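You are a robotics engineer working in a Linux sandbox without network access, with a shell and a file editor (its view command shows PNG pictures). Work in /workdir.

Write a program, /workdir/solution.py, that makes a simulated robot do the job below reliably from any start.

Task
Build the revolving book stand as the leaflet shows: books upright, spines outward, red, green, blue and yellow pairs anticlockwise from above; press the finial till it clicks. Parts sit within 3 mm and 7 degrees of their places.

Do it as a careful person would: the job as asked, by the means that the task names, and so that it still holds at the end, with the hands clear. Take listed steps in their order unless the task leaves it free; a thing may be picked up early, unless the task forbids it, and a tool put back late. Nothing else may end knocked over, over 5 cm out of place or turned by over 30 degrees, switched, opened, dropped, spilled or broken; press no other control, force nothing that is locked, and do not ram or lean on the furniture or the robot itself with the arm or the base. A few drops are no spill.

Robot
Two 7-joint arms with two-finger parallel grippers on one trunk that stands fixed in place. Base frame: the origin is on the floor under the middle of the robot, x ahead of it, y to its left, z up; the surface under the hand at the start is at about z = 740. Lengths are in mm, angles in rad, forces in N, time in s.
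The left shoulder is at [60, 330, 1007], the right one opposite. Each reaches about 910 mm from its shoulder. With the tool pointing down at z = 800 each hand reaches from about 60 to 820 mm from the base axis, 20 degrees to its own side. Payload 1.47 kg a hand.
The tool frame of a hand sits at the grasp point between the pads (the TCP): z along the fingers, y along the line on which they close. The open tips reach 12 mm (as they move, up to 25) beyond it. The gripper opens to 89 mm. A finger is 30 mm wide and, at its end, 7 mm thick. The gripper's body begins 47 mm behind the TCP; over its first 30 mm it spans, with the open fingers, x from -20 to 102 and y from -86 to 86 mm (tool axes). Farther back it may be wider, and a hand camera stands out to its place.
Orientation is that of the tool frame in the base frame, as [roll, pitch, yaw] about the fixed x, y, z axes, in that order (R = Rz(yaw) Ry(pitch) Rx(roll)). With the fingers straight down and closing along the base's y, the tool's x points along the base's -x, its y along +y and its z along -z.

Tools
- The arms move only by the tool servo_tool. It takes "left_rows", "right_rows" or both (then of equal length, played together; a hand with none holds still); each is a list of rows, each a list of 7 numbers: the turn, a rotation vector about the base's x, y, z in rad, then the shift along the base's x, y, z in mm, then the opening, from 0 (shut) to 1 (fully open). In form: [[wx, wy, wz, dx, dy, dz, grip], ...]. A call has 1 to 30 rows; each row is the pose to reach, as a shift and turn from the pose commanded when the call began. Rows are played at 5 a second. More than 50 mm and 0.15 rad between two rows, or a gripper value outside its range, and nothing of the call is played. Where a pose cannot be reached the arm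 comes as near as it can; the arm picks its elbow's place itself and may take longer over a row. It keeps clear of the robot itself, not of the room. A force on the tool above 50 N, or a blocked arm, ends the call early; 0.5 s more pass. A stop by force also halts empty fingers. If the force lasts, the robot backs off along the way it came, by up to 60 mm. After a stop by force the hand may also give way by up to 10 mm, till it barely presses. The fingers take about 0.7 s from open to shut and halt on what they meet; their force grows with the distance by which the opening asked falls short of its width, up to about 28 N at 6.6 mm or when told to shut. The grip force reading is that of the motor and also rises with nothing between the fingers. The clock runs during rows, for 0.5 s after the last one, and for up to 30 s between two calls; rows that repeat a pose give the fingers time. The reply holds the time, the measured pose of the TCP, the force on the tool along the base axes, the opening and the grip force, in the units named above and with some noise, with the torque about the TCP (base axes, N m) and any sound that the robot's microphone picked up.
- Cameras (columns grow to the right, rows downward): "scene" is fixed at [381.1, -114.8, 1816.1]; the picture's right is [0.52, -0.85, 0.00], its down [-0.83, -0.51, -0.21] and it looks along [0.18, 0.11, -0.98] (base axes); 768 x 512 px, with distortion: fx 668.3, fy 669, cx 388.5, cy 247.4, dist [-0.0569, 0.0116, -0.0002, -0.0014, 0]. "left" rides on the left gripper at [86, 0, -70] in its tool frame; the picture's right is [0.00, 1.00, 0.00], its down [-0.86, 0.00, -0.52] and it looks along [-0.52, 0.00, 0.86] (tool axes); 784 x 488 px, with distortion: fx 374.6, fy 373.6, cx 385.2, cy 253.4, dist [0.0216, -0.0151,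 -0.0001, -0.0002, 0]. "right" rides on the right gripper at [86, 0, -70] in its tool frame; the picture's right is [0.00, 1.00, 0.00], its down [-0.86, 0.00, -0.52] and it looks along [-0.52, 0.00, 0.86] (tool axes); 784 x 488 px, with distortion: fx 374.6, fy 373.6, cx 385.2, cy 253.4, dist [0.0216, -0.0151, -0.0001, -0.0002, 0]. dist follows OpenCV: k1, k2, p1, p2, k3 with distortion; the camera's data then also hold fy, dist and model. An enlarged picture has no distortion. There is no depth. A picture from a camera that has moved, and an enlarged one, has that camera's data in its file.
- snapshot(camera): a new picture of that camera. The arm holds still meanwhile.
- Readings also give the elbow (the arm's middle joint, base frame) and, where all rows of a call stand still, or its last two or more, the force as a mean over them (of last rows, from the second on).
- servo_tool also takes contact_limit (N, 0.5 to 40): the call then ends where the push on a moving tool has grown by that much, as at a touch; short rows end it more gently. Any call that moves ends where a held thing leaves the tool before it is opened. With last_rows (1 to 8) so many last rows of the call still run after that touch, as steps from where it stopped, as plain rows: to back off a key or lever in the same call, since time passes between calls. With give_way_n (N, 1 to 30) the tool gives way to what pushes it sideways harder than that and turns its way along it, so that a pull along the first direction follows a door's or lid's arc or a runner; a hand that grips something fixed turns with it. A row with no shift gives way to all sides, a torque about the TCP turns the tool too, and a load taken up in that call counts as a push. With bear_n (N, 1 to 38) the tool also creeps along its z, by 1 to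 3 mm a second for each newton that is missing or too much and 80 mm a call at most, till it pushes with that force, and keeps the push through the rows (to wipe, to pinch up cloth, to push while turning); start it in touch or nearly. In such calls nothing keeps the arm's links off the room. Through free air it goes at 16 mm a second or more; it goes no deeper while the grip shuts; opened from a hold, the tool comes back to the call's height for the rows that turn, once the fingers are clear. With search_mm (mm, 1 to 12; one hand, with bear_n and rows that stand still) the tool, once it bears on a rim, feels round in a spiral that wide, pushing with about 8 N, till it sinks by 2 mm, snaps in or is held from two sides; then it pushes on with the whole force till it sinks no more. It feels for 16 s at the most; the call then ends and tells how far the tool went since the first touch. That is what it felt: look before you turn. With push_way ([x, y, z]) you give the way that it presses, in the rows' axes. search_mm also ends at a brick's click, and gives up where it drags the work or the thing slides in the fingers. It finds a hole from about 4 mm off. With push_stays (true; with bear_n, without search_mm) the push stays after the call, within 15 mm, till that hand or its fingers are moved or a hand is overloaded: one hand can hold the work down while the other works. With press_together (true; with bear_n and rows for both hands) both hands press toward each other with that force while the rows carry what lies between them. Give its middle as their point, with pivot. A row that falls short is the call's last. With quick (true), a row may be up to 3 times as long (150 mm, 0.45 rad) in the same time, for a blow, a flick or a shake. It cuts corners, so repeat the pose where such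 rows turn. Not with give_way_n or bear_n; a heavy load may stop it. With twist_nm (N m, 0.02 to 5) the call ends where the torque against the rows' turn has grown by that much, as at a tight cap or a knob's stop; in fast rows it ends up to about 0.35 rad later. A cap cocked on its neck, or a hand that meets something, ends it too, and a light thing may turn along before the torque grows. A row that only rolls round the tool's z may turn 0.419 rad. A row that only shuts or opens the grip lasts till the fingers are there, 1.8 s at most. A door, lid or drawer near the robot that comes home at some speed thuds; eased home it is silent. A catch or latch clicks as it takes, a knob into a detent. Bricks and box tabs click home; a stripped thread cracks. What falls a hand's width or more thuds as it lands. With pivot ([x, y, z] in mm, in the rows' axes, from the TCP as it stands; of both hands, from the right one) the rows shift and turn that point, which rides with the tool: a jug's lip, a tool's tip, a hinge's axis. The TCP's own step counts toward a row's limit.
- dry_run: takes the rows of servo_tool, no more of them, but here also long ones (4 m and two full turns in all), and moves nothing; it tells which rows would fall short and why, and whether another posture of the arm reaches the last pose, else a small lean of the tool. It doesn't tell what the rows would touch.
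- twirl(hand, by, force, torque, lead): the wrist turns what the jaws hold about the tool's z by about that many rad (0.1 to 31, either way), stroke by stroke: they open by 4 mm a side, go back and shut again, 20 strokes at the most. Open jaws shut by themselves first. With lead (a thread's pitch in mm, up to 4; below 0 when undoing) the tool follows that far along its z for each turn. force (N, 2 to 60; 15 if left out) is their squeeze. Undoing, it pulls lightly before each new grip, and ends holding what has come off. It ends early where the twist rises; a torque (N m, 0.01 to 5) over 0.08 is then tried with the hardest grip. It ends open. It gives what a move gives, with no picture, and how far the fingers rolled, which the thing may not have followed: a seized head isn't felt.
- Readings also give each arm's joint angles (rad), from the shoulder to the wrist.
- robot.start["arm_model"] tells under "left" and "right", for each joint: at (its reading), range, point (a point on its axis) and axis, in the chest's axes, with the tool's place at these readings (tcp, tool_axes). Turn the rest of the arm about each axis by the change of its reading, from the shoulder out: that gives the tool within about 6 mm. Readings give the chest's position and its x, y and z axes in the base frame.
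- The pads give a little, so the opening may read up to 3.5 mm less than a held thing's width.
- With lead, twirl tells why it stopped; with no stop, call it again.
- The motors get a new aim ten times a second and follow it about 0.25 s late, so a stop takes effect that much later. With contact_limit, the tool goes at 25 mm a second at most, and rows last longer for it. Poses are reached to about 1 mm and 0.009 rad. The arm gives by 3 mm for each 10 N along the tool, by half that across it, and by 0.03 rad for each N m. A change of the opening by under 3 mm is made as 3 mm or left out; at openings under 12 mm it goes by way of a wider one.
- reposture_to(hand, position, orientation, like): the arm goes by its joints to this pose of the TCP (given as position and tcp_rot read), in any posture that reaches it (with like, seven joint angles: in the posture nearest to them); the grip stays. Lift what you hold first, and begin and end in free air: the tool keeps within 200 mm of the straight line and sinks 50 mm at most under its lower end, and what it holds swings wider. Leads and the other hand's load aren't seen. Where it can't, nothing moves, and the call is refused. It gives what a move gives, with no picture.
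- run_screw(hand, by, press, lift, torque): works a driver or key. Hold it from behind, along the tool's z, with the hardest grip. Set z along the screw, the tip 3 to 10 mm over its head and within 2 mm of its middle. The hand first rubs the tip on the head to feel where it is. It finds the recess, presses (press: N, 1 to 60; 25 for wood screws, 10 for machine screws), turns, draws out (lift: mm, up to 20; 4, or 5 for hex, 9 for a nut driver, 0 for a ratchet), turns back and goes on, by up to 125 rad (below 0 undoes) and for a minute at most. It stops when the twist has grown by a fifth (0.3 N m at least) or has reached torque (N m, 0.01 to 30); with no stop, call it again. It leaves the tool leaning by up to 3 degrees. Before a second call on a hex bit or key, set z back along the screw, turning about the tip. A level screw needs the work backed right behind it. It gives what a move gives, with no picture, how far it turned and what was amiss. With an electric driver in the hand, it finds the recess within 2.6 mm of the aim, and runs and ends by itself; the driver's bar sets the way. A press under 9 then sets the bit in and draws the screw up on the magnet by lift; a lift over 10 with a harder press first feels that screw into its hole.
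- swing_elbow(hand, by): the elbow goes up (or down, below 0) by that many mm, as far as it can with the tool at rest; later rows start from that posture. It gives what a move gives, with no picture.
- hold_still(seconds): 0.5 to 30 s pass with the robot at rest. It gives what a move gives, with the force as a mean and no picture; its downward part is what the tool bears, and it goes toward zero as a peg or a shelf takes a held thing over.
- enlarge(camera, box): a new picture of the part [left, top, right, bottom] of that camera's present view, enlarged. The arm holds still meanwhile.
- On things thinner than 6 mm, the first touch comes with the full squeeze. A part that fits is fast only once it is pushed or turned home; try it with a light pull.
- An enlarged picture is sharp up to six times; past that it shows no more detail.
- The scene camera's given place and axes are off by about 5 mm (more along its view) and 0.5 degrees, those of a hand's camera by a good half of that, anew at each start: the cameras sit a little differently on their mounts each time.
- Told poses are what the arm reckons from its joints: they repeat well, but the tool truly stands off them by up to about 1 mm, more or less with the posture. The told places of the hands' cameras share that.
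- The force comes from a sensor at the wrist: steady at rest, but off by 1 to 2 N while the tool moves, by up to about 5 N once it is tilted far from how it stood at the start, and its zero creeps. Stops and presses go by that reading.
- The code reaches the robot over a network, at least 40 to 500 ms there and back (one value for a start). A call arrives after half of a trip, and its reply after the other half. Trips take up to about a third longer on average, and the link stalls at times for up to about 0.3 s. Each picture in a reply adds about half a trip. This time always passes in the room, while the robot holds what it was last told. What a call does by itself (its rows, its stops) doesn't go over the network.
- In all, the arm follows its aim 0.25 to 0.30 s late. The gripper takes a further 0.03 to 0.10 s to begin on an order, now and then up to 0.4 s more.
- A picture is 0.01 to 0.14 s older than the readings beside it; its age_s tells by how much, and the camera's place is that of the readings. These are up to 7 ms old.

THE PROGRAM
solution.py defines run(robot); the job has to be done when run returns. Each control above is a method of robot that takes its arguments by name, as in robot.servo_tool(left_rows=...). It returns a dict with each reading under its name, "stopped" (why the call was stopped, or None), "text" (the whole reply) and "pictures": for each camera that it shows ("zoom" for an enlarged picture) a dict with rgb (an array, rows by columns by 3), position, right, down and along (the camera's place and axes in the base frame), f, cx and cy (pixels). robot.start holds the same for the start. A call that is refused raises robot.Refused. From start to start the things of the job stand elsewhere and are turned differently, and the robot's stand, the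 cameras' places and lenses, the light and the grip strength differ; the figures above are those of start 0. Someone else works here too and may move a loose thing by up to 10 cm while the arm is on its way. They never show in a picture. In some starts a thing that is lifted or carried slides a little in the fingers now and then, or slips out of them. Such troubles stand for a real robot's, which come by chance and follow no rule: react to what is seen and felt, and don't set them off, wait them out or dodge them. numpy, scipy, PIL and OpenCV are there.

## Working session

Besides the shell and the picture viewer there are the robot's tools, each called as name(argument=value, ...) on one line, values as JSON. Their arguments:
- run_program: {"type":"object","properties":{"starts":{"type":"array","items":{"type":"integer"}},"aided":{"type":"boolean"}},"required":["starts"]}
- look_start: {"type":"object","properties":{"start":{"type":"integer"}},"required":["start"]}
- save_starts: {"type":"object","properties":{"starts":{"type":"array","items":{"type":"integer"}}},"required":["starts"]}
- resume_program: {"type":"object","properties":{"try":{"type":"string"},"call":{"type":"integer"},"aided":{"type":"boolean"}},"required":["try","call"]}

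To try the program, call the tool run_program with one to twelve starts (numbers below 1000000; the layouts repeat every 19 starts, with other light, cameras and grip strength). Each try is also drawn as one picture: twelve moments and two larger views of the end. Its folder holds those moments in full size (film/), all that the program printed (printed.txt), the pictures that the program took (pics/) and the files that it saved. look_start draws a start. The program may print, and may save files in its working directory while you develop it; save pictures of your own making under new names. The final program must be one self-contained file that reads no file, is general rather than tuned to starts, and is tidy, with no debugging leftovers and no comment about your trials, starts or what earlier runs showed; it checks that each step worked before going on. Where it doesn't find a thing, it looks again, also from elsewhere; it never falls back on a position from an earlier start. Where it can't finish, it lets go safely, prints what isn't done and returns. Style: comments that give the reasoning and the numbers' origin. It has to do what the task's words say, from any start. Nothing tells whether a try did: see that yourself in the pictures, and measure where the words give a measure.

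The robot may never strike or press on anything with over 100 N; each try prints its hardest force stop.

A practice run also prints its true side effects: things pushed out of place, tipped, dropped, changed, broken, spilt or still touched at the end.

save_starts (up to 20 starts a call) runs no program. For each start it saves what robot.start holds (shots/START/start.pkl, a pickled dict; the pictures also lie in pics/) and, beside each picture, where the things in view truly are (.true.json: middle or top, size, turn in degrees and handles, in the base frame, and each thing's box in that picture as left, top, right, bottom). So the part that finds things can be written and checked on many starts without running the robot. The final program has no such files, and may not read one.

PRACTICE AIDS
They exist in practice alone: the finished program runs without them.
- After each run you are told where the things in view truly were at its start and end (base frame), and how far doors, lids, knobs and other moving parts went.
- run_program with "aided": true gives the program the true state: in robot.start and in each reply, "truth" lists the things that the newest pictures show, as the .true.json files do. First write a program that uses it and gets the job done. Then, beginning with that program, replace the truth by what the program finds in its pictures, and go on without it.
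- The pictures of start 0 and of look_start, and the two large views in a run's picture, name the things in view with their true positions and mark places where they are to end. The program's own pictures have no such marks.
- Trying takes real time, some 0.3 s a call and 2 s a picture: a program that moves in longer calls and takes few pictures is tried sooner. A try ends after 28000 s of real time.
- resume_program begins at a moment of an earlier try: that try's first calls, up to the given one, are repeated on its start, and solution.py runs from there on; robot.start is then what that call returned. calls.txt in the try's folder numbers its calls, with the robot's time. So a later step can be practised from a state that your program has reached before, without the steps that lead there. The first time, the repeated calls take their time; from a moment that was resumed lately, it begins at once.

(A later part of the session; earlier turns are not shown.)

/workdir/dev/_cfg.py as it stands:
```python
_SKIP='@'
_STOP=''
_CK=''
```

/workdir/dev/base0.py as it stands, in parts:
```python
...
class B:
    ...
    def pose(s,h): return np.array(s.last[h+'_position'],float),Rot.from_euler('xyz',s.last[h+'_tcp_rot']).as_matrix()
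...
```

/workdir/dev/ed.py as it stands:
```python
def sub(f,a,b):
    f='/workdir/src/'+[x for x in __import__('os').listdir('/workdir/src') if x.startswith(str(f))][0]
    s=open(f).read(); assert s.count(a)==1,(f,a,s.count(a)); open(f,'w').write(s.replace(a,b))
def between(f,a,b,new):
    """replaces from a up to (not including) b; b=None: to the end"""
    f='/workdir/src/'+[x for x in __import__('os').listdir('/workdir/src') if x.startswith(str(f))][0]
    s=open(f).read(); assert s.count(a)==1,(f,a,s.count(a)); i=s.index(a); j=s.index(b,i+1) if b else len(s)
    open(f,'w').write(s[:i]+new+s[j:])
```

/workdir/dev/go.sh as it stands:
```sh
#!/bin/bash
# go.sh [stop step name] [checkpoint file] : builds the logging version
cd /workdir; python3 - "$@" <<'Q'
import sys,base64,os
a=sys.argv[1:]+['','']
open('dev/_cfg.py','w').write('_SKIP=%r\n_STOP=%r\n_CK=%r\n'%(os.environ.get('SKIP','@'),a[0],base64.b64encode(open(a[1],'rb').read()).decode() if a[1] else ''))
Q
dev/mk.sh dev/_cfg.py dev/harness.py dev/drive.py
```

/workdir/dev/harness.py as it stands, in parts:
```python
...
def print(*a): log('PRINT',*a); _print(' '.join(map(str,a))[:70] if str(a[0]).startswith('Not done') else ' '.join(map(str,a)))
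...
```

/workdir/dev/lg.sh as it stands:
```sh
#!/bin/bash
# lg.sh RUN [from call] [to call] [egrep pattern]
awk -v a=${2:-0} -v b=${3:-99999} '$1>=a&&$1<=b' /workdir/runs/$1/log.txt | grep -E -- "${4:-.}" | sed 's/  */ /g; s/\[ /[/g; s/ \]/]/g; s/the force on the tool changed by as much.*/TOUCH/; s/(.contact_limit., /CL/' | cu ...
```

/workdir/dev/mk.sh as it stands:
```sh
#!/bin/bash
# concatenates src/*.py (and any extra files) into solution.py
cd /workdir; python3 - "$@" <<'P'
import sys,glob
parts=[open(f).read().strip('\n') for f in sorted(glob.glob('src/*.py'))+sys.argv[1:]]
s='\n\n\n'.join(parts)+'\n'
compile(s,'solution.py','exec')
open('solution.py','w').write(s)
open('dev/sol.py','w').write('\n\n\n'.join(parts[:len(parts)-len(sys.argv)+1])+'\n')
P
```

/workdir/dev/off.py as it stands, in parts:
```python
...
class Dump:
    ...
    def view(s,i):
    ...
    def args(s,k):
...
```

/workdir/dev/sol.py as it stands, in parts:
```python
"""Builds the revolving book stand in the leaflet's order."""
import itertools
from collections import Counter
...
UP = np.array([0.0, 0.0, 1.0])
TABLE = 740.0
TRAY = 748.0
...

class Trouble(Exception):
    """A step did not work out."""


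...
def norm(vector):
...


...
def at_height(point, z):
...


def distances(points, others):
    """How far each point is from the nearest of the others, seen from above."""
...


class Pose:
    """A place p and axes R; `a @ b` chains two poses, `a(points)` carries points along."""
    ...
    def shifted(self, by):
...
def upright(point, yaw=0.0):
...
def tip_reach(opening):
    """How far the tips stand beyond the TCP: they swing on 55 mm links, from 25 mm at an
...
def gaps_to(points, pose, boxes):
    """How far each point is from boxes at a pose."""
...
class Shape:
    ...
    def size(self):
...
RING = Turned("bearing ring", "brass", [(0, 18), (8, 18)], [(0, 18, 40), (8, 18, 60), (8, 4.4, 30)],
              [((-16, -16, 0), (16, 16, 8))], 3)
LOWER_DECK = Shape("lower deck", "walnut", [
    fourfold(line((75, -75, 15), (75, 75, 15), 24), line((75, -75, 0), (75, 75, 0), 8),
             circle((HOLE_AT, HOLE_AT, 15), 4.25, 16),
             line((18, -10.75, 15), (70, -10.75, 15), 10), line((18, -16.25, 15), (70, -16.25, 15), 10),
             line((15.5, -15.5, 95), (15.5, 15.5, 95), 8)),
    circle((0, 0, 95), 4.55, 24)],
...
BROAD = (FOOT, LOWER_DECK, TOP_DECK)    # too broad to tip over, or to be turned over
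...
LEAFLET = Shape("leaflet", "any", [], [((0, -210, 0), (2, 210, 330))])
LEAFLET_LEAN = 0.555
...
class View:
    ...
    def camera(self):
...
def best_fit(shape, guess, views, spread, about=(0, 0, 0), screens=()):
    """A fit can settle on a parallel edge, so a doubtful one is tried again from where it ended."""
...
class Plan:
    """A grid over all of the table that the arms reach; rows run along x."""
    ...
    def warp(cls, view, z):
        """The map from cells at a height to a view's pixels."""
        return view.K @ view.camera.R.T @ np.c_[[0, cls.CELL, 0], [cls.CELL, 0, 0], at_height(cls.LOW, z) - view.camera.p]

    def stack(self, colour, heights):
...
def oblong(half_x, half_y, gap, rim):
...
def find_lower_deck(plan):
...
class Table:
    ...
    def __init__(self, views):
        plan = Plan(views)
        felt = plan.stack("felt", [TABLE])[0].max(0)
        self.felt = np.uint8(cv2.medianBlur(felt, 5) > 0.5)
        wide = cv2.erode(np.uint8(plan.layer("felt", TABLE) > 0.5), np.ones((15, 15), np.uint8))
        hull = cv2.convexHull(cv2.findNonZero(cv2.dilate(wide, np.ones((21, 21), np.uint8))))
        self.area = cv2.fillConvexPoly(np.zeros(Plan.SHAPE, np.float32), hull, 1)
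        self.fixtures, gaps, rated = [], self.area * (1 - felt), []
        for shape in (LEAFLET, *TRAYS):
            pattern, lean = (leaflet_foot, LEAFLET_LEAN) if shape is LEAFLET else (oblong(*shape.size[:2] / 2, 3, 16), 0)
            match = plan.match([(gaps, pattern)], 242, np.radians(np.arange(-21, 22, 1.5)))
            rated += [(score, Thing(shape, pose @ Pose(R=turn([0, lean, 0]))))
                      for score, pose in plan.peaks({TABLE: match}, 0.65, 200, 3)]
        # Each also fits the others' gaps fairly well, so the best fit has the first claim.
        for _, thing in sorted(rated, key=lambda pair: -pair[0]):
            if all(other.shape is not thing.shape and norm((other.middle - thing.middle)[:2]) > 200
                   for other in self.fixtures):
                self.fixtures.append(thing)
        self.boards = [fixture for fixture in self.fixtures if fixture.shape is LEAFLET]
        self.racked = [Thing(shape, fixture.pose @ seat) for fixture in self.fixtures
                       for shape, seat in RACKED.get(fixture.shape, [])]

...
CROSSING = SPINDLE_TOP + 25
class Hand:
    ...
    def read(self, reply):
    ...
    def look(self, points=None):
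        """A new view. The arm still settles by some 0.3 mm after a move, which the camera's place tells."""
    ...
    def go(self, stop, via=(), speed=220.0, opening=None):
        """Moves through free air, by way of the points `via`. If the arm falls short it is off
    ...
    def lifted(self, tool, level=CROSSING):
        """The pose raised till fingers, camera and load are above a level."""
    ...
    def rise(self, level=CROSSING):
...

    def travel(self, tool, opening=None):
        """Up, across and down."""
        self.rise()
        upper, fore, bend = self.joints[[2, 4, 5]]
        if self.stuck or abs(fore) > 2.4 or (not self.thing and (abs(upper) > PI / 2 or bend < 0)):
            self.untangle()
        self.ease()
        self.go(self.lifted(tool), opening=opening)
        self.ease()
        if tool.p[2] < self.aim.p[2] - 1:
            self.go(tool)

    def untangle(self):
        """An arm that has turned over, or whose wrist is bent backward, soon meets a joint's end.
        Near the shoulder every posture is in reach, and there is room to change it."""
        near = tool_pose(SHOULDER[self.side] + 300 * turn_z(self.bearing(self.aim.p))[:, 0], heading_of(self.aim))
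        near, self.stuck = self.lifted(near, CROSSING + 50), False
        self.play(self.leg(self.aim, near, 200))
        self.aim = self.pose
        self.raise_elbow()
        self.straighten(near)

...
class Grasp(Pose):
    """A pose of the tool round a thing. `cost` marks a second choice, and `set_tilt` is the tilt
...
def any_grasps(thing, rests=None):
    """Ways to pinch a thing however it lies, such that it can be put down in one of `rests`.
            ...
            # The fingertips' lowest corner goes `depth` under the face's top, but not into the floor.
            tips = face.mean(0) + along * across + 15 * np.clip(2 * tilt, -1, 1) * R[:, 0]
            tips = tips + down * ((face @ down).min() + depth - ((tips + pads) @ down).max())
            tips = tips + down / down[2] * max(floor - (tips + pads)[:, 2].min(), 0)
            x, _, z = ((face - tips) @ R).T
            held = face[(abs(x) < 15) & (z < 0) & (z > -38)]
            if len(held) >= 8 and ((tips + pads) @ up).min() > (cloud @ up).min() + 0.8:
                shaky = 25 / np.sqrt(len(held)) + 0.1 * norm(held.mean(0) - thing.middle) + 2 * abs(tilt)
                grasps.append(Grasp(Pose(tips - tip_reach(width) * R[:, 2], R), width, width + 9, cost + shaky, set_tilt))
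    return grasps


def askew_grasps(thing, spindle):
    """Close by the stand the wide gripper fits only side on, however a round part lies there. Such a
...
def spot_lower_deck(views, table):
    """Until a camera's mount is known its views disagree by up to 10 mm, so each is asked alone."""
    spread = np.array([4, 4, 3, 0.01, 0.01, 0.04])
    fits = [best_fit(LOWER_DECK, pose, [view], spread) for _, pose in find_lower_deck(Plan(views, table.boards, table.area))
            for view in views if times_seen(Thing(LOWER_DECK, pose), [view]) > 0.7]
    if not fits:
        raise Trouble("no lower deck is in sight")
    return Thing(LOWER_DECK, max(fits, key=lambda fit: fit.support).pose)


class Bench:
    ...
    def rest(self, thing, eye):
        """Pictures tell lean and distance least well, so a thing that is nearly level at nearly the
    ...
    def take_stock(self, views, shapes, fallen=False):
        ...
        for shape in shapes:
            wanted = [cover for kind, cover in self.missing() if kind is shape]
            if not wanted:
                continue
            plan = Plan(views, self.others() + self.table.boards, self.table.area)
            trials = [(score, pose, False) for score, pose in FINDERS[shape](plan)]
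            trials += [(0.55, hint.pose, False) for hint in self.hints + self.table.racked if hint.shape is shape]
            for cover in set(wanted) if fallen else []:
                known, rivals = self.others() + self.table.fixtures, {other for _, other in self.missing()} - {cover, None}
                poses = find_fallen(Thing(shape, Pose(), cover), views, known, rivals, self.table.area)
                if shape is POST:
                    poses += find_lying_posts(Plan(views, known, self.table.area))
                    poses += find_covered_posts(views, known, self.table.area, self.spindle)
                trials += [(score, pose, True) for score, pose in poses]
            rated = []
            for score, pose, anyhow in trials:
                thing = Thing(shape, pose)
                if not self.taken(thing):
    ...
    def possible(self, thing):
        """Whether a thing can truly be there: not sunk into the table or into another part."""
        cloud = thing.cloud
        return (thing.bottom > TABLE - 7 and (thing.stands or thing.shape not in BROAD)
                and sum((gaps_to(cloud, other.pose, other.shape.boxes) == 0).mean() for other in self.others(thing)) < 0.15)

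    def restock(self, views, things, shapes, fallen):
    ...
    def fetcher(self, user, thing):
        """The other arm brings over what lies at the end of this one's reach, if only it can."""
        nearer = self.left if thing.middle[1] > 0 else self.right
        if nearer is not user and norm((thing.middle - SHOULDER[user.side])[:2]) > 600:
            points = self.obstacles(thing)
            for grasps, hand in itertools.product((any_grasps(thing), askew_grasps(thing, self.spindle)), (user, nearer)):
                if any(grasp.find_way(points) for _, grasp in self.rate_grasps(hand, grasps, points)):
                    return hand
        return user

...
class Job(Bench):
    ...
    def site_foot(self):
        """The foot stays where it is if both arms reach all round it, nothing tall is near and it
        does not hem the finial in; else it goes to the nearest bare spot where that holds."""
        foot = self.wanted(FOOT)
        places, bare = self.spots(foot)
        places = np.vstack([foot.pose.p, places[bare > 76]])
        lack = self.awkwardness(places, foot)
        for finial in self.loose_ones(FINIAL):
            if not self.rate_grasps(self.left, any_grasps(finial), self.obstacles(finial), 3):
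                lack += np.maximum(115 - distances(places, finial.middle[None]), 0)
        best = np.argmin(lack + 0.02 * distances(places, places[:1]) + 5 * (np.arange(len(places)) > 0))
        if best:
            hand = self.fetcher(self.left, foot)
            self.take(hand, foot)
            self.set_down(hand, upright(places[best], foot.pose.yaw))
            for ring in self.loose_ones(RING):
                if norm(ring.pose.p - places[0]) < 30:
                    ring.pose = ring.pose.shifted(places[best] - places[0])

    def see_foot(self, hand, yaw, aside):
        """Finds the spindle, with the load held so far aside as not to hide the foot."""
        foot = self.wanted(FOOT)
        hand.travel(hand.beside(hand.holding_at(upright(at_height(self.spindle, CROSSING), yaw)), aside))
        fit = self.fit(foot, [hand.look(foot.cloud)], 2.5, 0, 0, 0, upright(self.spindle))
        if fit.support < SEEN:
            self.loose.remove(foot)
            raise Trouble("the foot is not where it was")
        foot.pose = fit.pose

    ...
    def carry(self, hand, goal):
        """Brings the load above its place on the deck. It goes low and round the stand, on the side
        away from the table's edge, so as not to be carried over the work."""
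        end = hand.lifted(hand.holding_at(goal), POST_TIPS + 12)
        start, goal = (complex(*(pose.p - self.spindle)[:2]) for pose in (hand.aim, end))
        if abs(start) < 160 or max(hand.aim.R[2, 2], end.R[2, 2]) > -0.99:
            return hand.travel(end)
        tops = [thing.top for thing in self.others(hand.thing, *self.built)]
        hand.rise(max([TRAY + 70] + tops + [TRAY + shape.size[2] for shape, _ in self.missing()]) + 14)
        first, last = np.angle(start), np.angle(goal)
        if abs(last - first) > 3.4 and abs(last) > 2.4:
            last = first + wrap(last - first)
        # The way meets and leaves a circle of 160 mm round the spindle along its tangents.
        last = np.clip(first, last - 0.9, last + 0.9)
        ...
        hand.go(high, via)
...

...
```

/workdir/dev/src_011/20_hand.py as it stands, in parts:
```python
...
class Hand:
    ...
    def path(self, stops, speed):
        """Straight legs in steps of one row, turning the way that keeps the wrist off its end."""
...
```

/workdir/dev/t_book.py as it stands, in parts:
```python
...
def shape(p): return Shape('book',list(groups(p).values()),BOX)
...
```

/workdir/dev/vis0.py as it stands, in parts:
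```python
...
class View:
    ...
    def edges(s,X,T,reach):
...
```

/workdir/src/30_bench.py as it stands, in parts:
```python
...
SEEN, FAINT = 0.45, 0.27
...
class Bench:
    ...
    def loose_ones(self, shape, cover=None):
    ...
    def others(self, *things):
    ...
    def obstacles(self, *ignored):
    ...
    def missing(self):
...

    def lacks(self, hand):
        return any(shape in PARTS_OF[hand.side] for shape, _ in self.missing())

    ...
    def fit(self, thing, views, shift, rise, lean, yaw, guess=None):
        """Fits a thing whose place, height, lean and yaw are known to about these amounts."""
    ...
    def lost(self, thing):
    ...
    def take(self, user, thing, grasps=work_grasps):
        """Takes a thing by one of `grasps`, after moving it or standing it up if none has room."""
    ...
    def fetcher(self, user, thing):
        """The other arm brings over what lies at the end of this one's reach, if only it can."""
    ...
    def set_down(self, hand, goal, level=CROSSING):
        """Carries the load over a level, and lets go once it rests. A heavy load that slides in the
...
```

```bash
cd /workdir && python3 - <<'E'
import sys; sys.path.insert(0,'dev')
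from ed import *
sub('20','''    def travel(self, tool, opening=None):
        """Up, across and down."""
        self.rise()
''','''    def travel(self, tool, opening=None, level=CROSSING):
        """Up, across and down."""
        self.rise(level)
''')
sub('20','self.go(self.lifted(tool), opening=opening)','self.go(self.lifted(tool, level), opening=opening)')
sub('20','''there is room to change it."""
''','''there is room to change it."""
        self.rise()
''')
sub('30','''    def lacks(self, hand):''','''    def highest(self, points):
        """The top of these points, of a tray, and of any missing part, which may stand anywhere."""
        return max([TRAY, *points[:, 2], *(TRAY + shape.size[2] for shape, _ in self.missing())])

    def lacks(self, hand):''')
between('40','''        if best:
            hand = self.fetcher(self.left, foot)''','    def see_foot','''        if best:
            self.move_foot(foot, places[best])

    def move_foot(self, foot, place):
        """The heavy foot is lifted only 16 mm above what is in its way. The ring may ride on it."""
        hand, start = self.fetcher(self.left, foot), foot.pose.p
        self.take(hand, foot)
        points = self.obstacles(foot)
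        level = self.highest(points[distances(points, np.linspace(foot.pose.p, place)) < 90]) + 16
        self.set_down(hand, upright(place, foot.pose.yaw), min(level, CROSSING))
        for ring in self.loose_ones(RING):
            if norm(ring.pose.p - start) < 30:
                ring.pose = ring.pose.shifted(place - start)
        if self.fit(foot, [hand.look(foot.cloud)], 3, 2, 0, 0, upright(place)).support < SEEN:
            raise self.lost(foot)

''')
sub('40','''        tops = [thing.top for thing in self.others(hand.thing, *self.built)]
        hand.rise(max([TRAY + 70] + tops + [TRAY + shape.size[2] for shape, _ in self.missing()]) + 14)
''','''        loose = [thing.cloud for thing in self.others(hand.thing, *self.built)]
        hand.rise(self.highest(np.vstack([UP * (TRAY + 70), *loose])) + 14)
''')
E
grep -n "travel\|set_down\|def wrap\|_wrap" dev/harness.py | head; sed -n 1,200p dev/drive.py | head -50
```

```text
import re as _re, io as _io, zlib as _zl
_SH={s.name:s for s in (FOOT,RING,LOWER_DECK,TOP_DECK,PARTITION,POST,FINIAL,BOOK,LEAFLET,*TRAYS)}
class _P(_pk.Pickler):
    def persistent_id(s,o):
        if isinstance(o,Shape): return o.name
        if isinstance(o,_Spy): return 'robot'
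def _vget(s):
    d=dict(s.__dict__); d.pop('smooth'); d.pop('masks',None); d['rgb']=cv2.imencode('.jpg',s.rgb,[1,95])[1]; return d
def _vset(s,d):
    s.__dict__.update(d); s.rgb=cv2.imdecode(d['rgb'],1); s.smooth=cv2.GaussianBlur(s.rgb.astype(np.float32),(0,0),0.9); s.masks={}
View.__getstate__=_vget; View.__setstate__=_vset
import sys as _sys, types as _ty
_m=_ty.ModuleType('_ck'); _sys.modules['_ck']=_m
for _c in (Job,Hand,View,Pose,Thing,Grasp,Table): _c.__module__='_ck'; setattr(_m,_c.__name__,_c)
def _wrap(cls,name,show):
    f=getattr(cls,name)
    def g(s,*a,**k):
        r=f(s,*a,**k); log(name.upper(),*show(s,r,*a)); return r
    setattr(cls,name,g)
_wrap(Bench,'restock',lambda s,r,*a:['missing',[(k.name,c) for k,c in s.missing() if k in a[2]],len(s.table.fixtures),'; '.join('%s %s %.0f%s'%(t,t.pose.p.round(),np.degrees(t.pose.yaw),'' if t.stands else ' up %s'%t.pose.R[2]) for t in s.loose[::-1] if t.shape in a[2])])
_pick=Bench.pick
def _pick2(s,h,t):
    g=s.trying
    log('PICK',t,ps(t.pose),'up',t.pose.R[2],'bottom',float(t.bottom),*(['grasp',ps(g),'w',float(g.width),'room',float(h.room(s.obstacles(t),g,g.opening)),'cost',float(g.cost),'set',float(g.set_tilt)] if g else []))
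    return _pick(s,h,t)
Bench.pick=_pick2
_wrap(Job,'see_finial',lambda s,r,*a:[float(r)])
_wrap(Bench,'calibrate_on',lambda s,r,h,d:[h.mount.p,np.degrees(turn_vector(h.mount.R))])
_sl=Bench.see_load
def _sl2(s,h):
    was=h.held
    try: _sl(s,h)
    finally: log('SEE_LOAD',h.thing,'n',len(h.trace.edges),'moved',h.held.p-was.p,np.degrees(turn_vector(h.held.R@was.R.T)))
Bench.see_load=_sl2
_wrap(Hand,'lower',lambda s,r,*a:[s.thing,r,s.thing.pose.p,float(a[0])])
_wrap(Hand,'settle',lambda s,r,*a:[ps(a[0].inverse()@s.thing.pose)])
_wrap(Job,'see_book',lambda s,r,*a:[ps(r)])
_att=Job.attempt
def _attempt(s,name,hand,step):
    if name==_STOP: raise SystemExit
    if _re.search(_SKIP,name): return True
    log('STEP',name)
    tr=s.__dict__.pop('troubles')
    b=_io.BytesIO(); _P(b).dump((s,name,_N[0])); open('ck_%d.pkl'%_N[0],'wb').write(b.getvalue())
    s.troubles=tr
    return _att(s,name,hand,step)
Job.attempt=_attempt
def run(robot):
    robot=_Spy(robot)
    if _CK:
```

```bash
cd /workdir && python3 - <<'E'
import sys; sys.path.insert(0,'dev')
from ed import *
sub('10','''"""Builds the revolving book stand in the leaflet's order."""
''','''"""Builds the revolving book stand in the leaflet's order: foot, bearing ring, lower deck, partitions,
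posts, books, top deck, finial. The right arm fits the posts and books, the left arm all the rest.

The hand cameras find the parts by colour and measure them by fitting models of their edges. Holes
and slots leave under a millimetre of play, far less than the cameras' places are told to. So each
camera is calibrated on the lower deck, a load and its place are measured just before they meet, and
the last stretch goes by touch. A step that fails its check is repeated after a fresh look.

Lengths are in mm, angles in rad and forces in N."""
''')
between('10','TABLE = 740.0','\n\nclass Trouble','''# These four come from the robot's description; a hand tilted by CAMERA_TILT looks straight down.
TABLE = 740.0
FULL_OPENING = 89.0
SHOULDER = {"left": np.array([60.0, 330.0, 1007.0]), "right": np.array([60.0, -330.0, 1007.0])}
CAMERA_TILT = 0.543
TRAY = TABLE + 8    # the trays' floors are 8 mm thick
''')
E
dev/go.sh; awk 'length>120' dev/sol.py | wc -l; awk 'length>120 {print FILENAME":"FNR": "length}' src/*.py
```

```text
7
src/16_find.py:26: 122
src/16_find.py:304: 121
src/25_grasp.py:136: 122
src/30_bench.py:30: 124
src/30_bench.py:150: 123
src/30_bench.py:189: 124
src/30_bench.py:491: 122
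```

```bash
cd /workdir && python3 - <<'E'
import sys; sys.path.insert(0,'dev')
from ed import *
sub('16','''        return view.K @ view.camera.R.T @ np.c_[[0, cls.CELL, 0], [cls.CELL, 0, 0], at_height(cls.LOW, z) - view.camera.p]
''','''        corner = at_height(cls.LOW, z) - view.camera.p
        return view.K @ view.camera.R.T @ np.c_[[0, cls.CELL, 0], [cls.CELL, 0, 0], corner]
''')
sub('16','''            pattern, lean = (leaflet_foot, LEAFLET_LEAN) if shape is LEAFLET else (oblong(*shape.size[:2] / 2, 3, 16), 0)
''','''            pattern = leaflet_foot if shape is LEAFLET else oblong(*shape.size[:2] / 2, 3, 16)
            lean = LEAFLET_LEAN if shape is LEAFLET else 0
''')
sub('25','''                grasps.append(Grasp(Pose(tips - tip_reach(width) * R[:, 2], R), width, width + 9, cost + shaky, set_tilt))
''','''                tool = Pose(tips - tip_reach(width) * R[:, 2], R)
                grasps.append(Grasp(tool, width, width + 9, cost + shaky, set_tilt))
''')
sub('30','''    spread = np.array([4, 4, 3, 0.01, 0.01, 0.04])
    fits = [best_fit(LOWER_DECK, pose, [view], spread) for _, pose in find_lower_deck(Plan(views, table.boards, table.area))
''','''    plan, spread = Plan(views, table.boards, table.area), np.array([4, 4, 3, 0.01, 0.01, 0.04])
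    fits = [best_fit(LOWER_DECK, pose, [view], spread) for _, pose in find_lower_deck(plan)
''')
sub('30','''                known, rivals = self.others() + self.table.fixtures, {other for _, other in self.missing()} - {cover, None}
''','''                known = self.others() + self.table.fixtures
                rivals = {other for _, other in self.missing()} - {cover, None}
''')
sub('30','''        return (thing.bottom > TABLE - 7 and (thing.stands or thing.shape not in BROAD)
                and sum((gaps_to(cloud, other.pose, other.shape.boxes) == 0).mean() for other in self.others(thing)) < 0.15)
''','''        sunk = sum((gaps_to(cloud, other.pose, other.shape.boxes) == 0).mean() for other in self.others(thing))
        return thing.bottom > TABLE - 7 and (thing.stands or thing.shape not in BROAD) and sunk < 0.15
''')
sub('30','''            points = self.obstacles(thing)
            for grasps, hand in itertools.product((any_grasps(thing), askew_grasps(thing, self.spindle)), (user, nearer)):
''','''            points, kinds = self.obstacles(thing), (any_grasps(thing), askew_grasps(thing, self.spindle))
            for grasps, hand in itertools.product(kinds, (user, nearer)):
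''')
E
dev/go.sh; awk 'length>120' dev/sol.py | wc -l; cat > dev/lint.py <<'E'
import ast,collections,builtins,re,symtable
src=open('/workdir/dev/sol.py').read(); t=ast.parse(src)
uses=collections.Counter()
for n in ast.walk(t):
    if isinstance(n,ast.Name) and isinstance(n.ctx,ast.Load): uses[n.id]+=1
    if isinstance(n,ast.Attribute) and isinstance(n.ctx,ast.Load): uses[n.attr]+=1
top=set()
for n in t.body:
    if isinstance(n,(ast.FunctionDef,ast.ClassDef)): top.add(n.name)
    elif isinstance(n,(ast.Import,ast.ImportFrom)): top|={a.asname or a.name for a in n.names}
    elif isinstance(n,ast.Assign): top|={x.id for tg in n.targets for x in ast.walk(tg) if isinstance(x,ast.Name)}
print('unused top',[n for n in top if not uses[n]])
print('unused methods',[n.name for n in ast.walk(t) if isinstance(n,ast.FunctionDef) and not uses[n.name] and not n.name.startswith('__')])
print('unused attrs',{n.attr for n in ast.walk(t) if isinstance(n,ast.Attribute) and isinstance(n.ctx,ast.Store) and not uses[n.attr]})
for f in ast.walk(t):
    if isinstance(f,ast.FunctionDef):
        ld={n.id for n in ast.walk(f) if isinstance(n,ast.Name) and isinstance(n.ctx,ast.Load)}
        st={n.id for n in ast.walk(f) if isinstance(n,ast.Name) and isinstance(n.ctx,ast.Store)}|{a.arg for a in f.args.args}
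        if st-ld-{'_','self'}: print('unused in',f.name,st-ld-{'_','self'})
def walk(s):
    for y in s.get_symbols():
        if y.is_global() and y.is_referenced() and y.get_name() not in top and not hasattr(builtins,y.get_name()): print('undefined',y.get_name(),s.get_name())
    for c in s.get_children(): walk(c)
walk(symtable.symtable(src,'s','exec'))
print([l for l in src.split('\n') if re.search(r'\b(start \d|trial run|earlier|debug|TODO|truth|seed)\b',l)])
E
python3 dev/lint.py
```

```text
0
unused top []
unused methods []
unused attrs set()
undefined x top
undefined y top
undefined z top
undefined side top
undefined shape top
undefined cover top
undefined self top
[]
```

```bash
cd /workdir && W=100 dev/lg.sh 052_start175 0 100 'STEP' && n=$(grep "STEP the foot" runs/052_start175/log.txt | cut -d' ' -f1) && dev/go.sh "the lower deck" runs/052_start175/ck_$n.pkl && echo $n
```

```text
0 0 STEP looking the kit over
46 98 STEP the foot
63 136 STEP the bearing ring
91 168 STEP the lower deck
46
```

resume_program(try="052_start175", call=46)

```text
start 175: the program ran to its end; ended at 208 s after 78 calls; force stops 0; side effects: none; picture: runs/053_start175/film.png
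truly, at the start (base frame, mm): weighted foot middle [490.0, -143.0, 818.0], turned -19.0 degrees; bearing ring middle [468.0, 72.0, 752.0], turned -146.0 degrees; lower deck middle [515.0, 195.0, 795.0], turned -92.0 degrees; top deck middle [349.0, 200.0, 759.0], turned -92.0 degrees; partition middle [298.0, 54.0, 792.0], turned -92.0 degrees; turned post middle [330.0, -291.0, 799.0], turned -90.0 degrees; miniature book middle [505.0, -346.0, 783.0], turned -87.0 degrees; miniature book middle [584.0, -463.0, 775.0], turned 162.0 degrees; partition middle [340.0, 53.0, 792.0], turned -92.0 degrees; turned post middle [330.0, -347.0, 799.0], turned -90.0 degrees; miniature book middle [413.0, -288.0, 783.0], turned -94.0 degrees; miniature book middle [352.0, -539.0, 775.0], turned -153.0 degrees; partition middle [382.0, 51.0, 792.0], turned -92.0 degrees; turned post middle [330.0, -403.0, 799.0], turned -90.0 degrees; miniature book middle [413.0, -462.0, 783.0], turned -88.0 degrees; miniature book middle [505.0, -288.0, 783.0], turned -92.0 degrees
truly, at the end (base frame, mm): weighted foot middle [467.0, -124.0, 818.0], turned -20.0 degrees; bearing ring middle [467.0, -124.0, 762.0], turned -143.0 degrees; lower deck middle [515.0, 195.0, 795.0], turned -92.0 degrees; top deck middle [349.0, 200.0, 759.0], turned -92.0 degrees; partition middle [298.0, 54.0, 792.0], turned -92.0 degrees; turned post middle [330.0, -291.0, 799.0], turned -90.0 degrees; miniature book middle [505.0, -346.0, 783.0], turned -87.0 degrees; miniature book middle [584.0, -463.0, 775.0], turned 162.0 degrees; partition middle [340.0, 53.0, 792.0], turned -92.0 degrees; turned post middle [330.0, -347.0, 799.0], turned -90.0 degrees; miniature book middle [413.0, -288.0, 783.0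], turned -94.0 degrees; miniature book middle [352.0, -539.0, 775.0], turned -153.0 degrees; partition middle [382.0, 51.0, 792.0], turned -92.0 degrees; turned post middle [330.0, -403.0, 799.0], turned -90.0 degrees; miniature book middle [413.0, -462.0, 783.0], turned -88.0 degrees; miniature book middle [505.0, -288.0, 783.0], turned -92.0 degrees
the bearing ring, attempt 1: the bearing ring slipped out of the fingers
the bearing ring, attempt 2: the bearing ring slipped out of the fingers
```

```bash
cd /workdir && W=170 dev/lg.sh 053_start175 0 200 ' \. |STEP|LOWER|foot|PRINT' | cut -c1-170 | sed -n 8,34p; dev/go.sh
```

```text
52 106 . l ser 2 [0.4 -0.3 -12.] -> [489.2, -142.5, 929.1] F [0.1, 0.4, 0.0] o 29.60 j357 [0. -0. 2.15] 
53 108 . l ser 12 [0. -0. -59.4] CL5) -> [489.6, -142.8, 869.6] F [0.0, 0.0, 0.4] o 29.60 j357 [-0. 0. 2.15] 
54 110 . l ser 1 [0. 0. 0.] -> [489.5, -142.8, 869.8] F [-0.6, 0.3, 0.6] o 8.10 j357 [0. -0. 2.14] 
55 110 fit#2 foot [2] s=0.79 [489.5 -143.1 740.32] yaw -0.32 lean [0.03 0.17] step [0.04 -0.06 0.26] [-0.16 0.03 -0.]
56 111 . l ser 2 [-0. 0. 4.] -> [489.4, -142.7, 869.8] F [1.8, -2.3, -5.5] o 8.10 j357 [0. -0. 2.14] 
57 112 . l ser 2 [-0. 0. 7.4] -> [490.5, -142.7, 882.0] F [0.3, -0.4, -10.2] o 8.10 j357 [-0. -0. 2.14] 
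58 113 . l ser 3 [-0. 0. 15.] -> [490.1, -142.0, 896.3] F [-0.1, 0.1, -10.8] o 8.10 j357 [-0. -0. 2.14] 
59 114 . l ser 2 [0. 0. 15.9] -> [489.6, -142.6, 911.8] F [-0.1, 0.1, -10.7] o 8.10 j357 [-0. -0. 2.14] 
60 115 . l ser 2 [-23.8 18.2 -0.3] -> [465.7, -124.2, 912.0] F [0.1, 0.0, -10.6] o 8.10 j357 [-0. -0. 2.15] 
61 118 . l ser 4 [-0. -0. -18.] CL6) -> [466.1, -123.9, 893.9] F [0.2, -0.2, -10.5] o 8.10 j357 [-0. -0. 2.15] 
62 118 . l ser 2 [-0. -0. -2.] -> [466.0, -123.9, 892.1] F [0.0, -0.1, -10.6] o 8.10 j357 [-0. -0. 2.15] 
63 120 . l ser 7 [0. 0. -9.] CL3) -> [466.0, -124.2, 883.1] F [-0.1, 0.1, -10.6] o 8.10 j357 [-0. -0. 2.15] 
64 122 . l ser 2 [0. 0. -9.6] CL6) -> [466.2, -124.4, 873.5] F [0.0, -0.1, -10.6] o 8.10 j357 [-0. -0. 2.15] 
65 123 . l ser 6 [0. 0. -8.] CL3) -> [466.4, -124.3, 870.2] F [-0.3, -0.2, -8.9] o 8.10 j357 [-0. -0. 2.15] {'stopped': "stopped in row 5 (left hand): TOUCH
65 123 LOWER foot None [466.54 -124.37 740.66] 740.00
66 125 . l ser 1 [0. 0. 0.] -> [466.2, -124.1, 868.8] F [0.0, 0.0, 0.1] o 29.60 j357 [-0. -0. 2.15] 
67 126 . l ser 4 [0. 0. 30.] -> [465.9, -123.7, 899.1] F [0.0, -0.3, -0.1] o 29.60 j357 [-0. -0. 2.15] 
68 128 . l ser 3 [0. 0. 46.] -> [465.4, -124.3, 945.4] F [0.1, -0.3, 0.2] o 29.60 j357 [-0. -0. 2.15] 
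69 128 fit#3 foot [3] s=0.90 [466.31 -124.23 740.35] yaw -0.00 lean [-0. 0.] step [0.31 -0.23 0.35] [-0. -0. -0.]
69 128 STEP the bearing ring
70 131 . l ser 11 [2. 242.1 0.1] -> [467.7, 118.2, 945.0] F [0.2, -0.5, 0.1] o 45.50 j357 [-0.02 0. 0.48] 
72 132 . l ser 3 [0. -46.2 0.1] -> [467.5, 71.6, 944.9] F [0.4, 0.1, 0.2] o 45.50 j357 [0.03 -0. 0.57] 
73 134 . l ser 5 [0.1 -0. -145.2] -> [468.1, 72.1, 799.9] F [0.1, 0.0, 0.3] o 45.50 j357 [0.03 -0.02 0.58] 
75 135 . l ser 2 [0.3 -0.2 -12.] -> [468.0, 71.8, 788.1] F [0.0, 0.0, 0.4] o 45.50 j357 [0.03 -0.02 0.58] 
76 136 . l ser 3 [-0. -0.1 -15.] CL5) -> [468.1, 71.7, 773.2] F [0.1, -0.1, 0.2] o 45.50 j357 [0.03 -0.02 0.58] 
77 138 . l ser 1 [0. 0. 0.] -> [468.3, 71.8, 773.6] F [0.4, 0.3, 0.5] o 34.30 j357 [0.03 -0.02 0.58] 
79 139 . l ser 2 [0. -0. 4.] -> [467.9, 71.7, 777.0] F [0.3, 0.0, -0.3] o 34.30 j357 [0.03 -0.02 0.58] 
```

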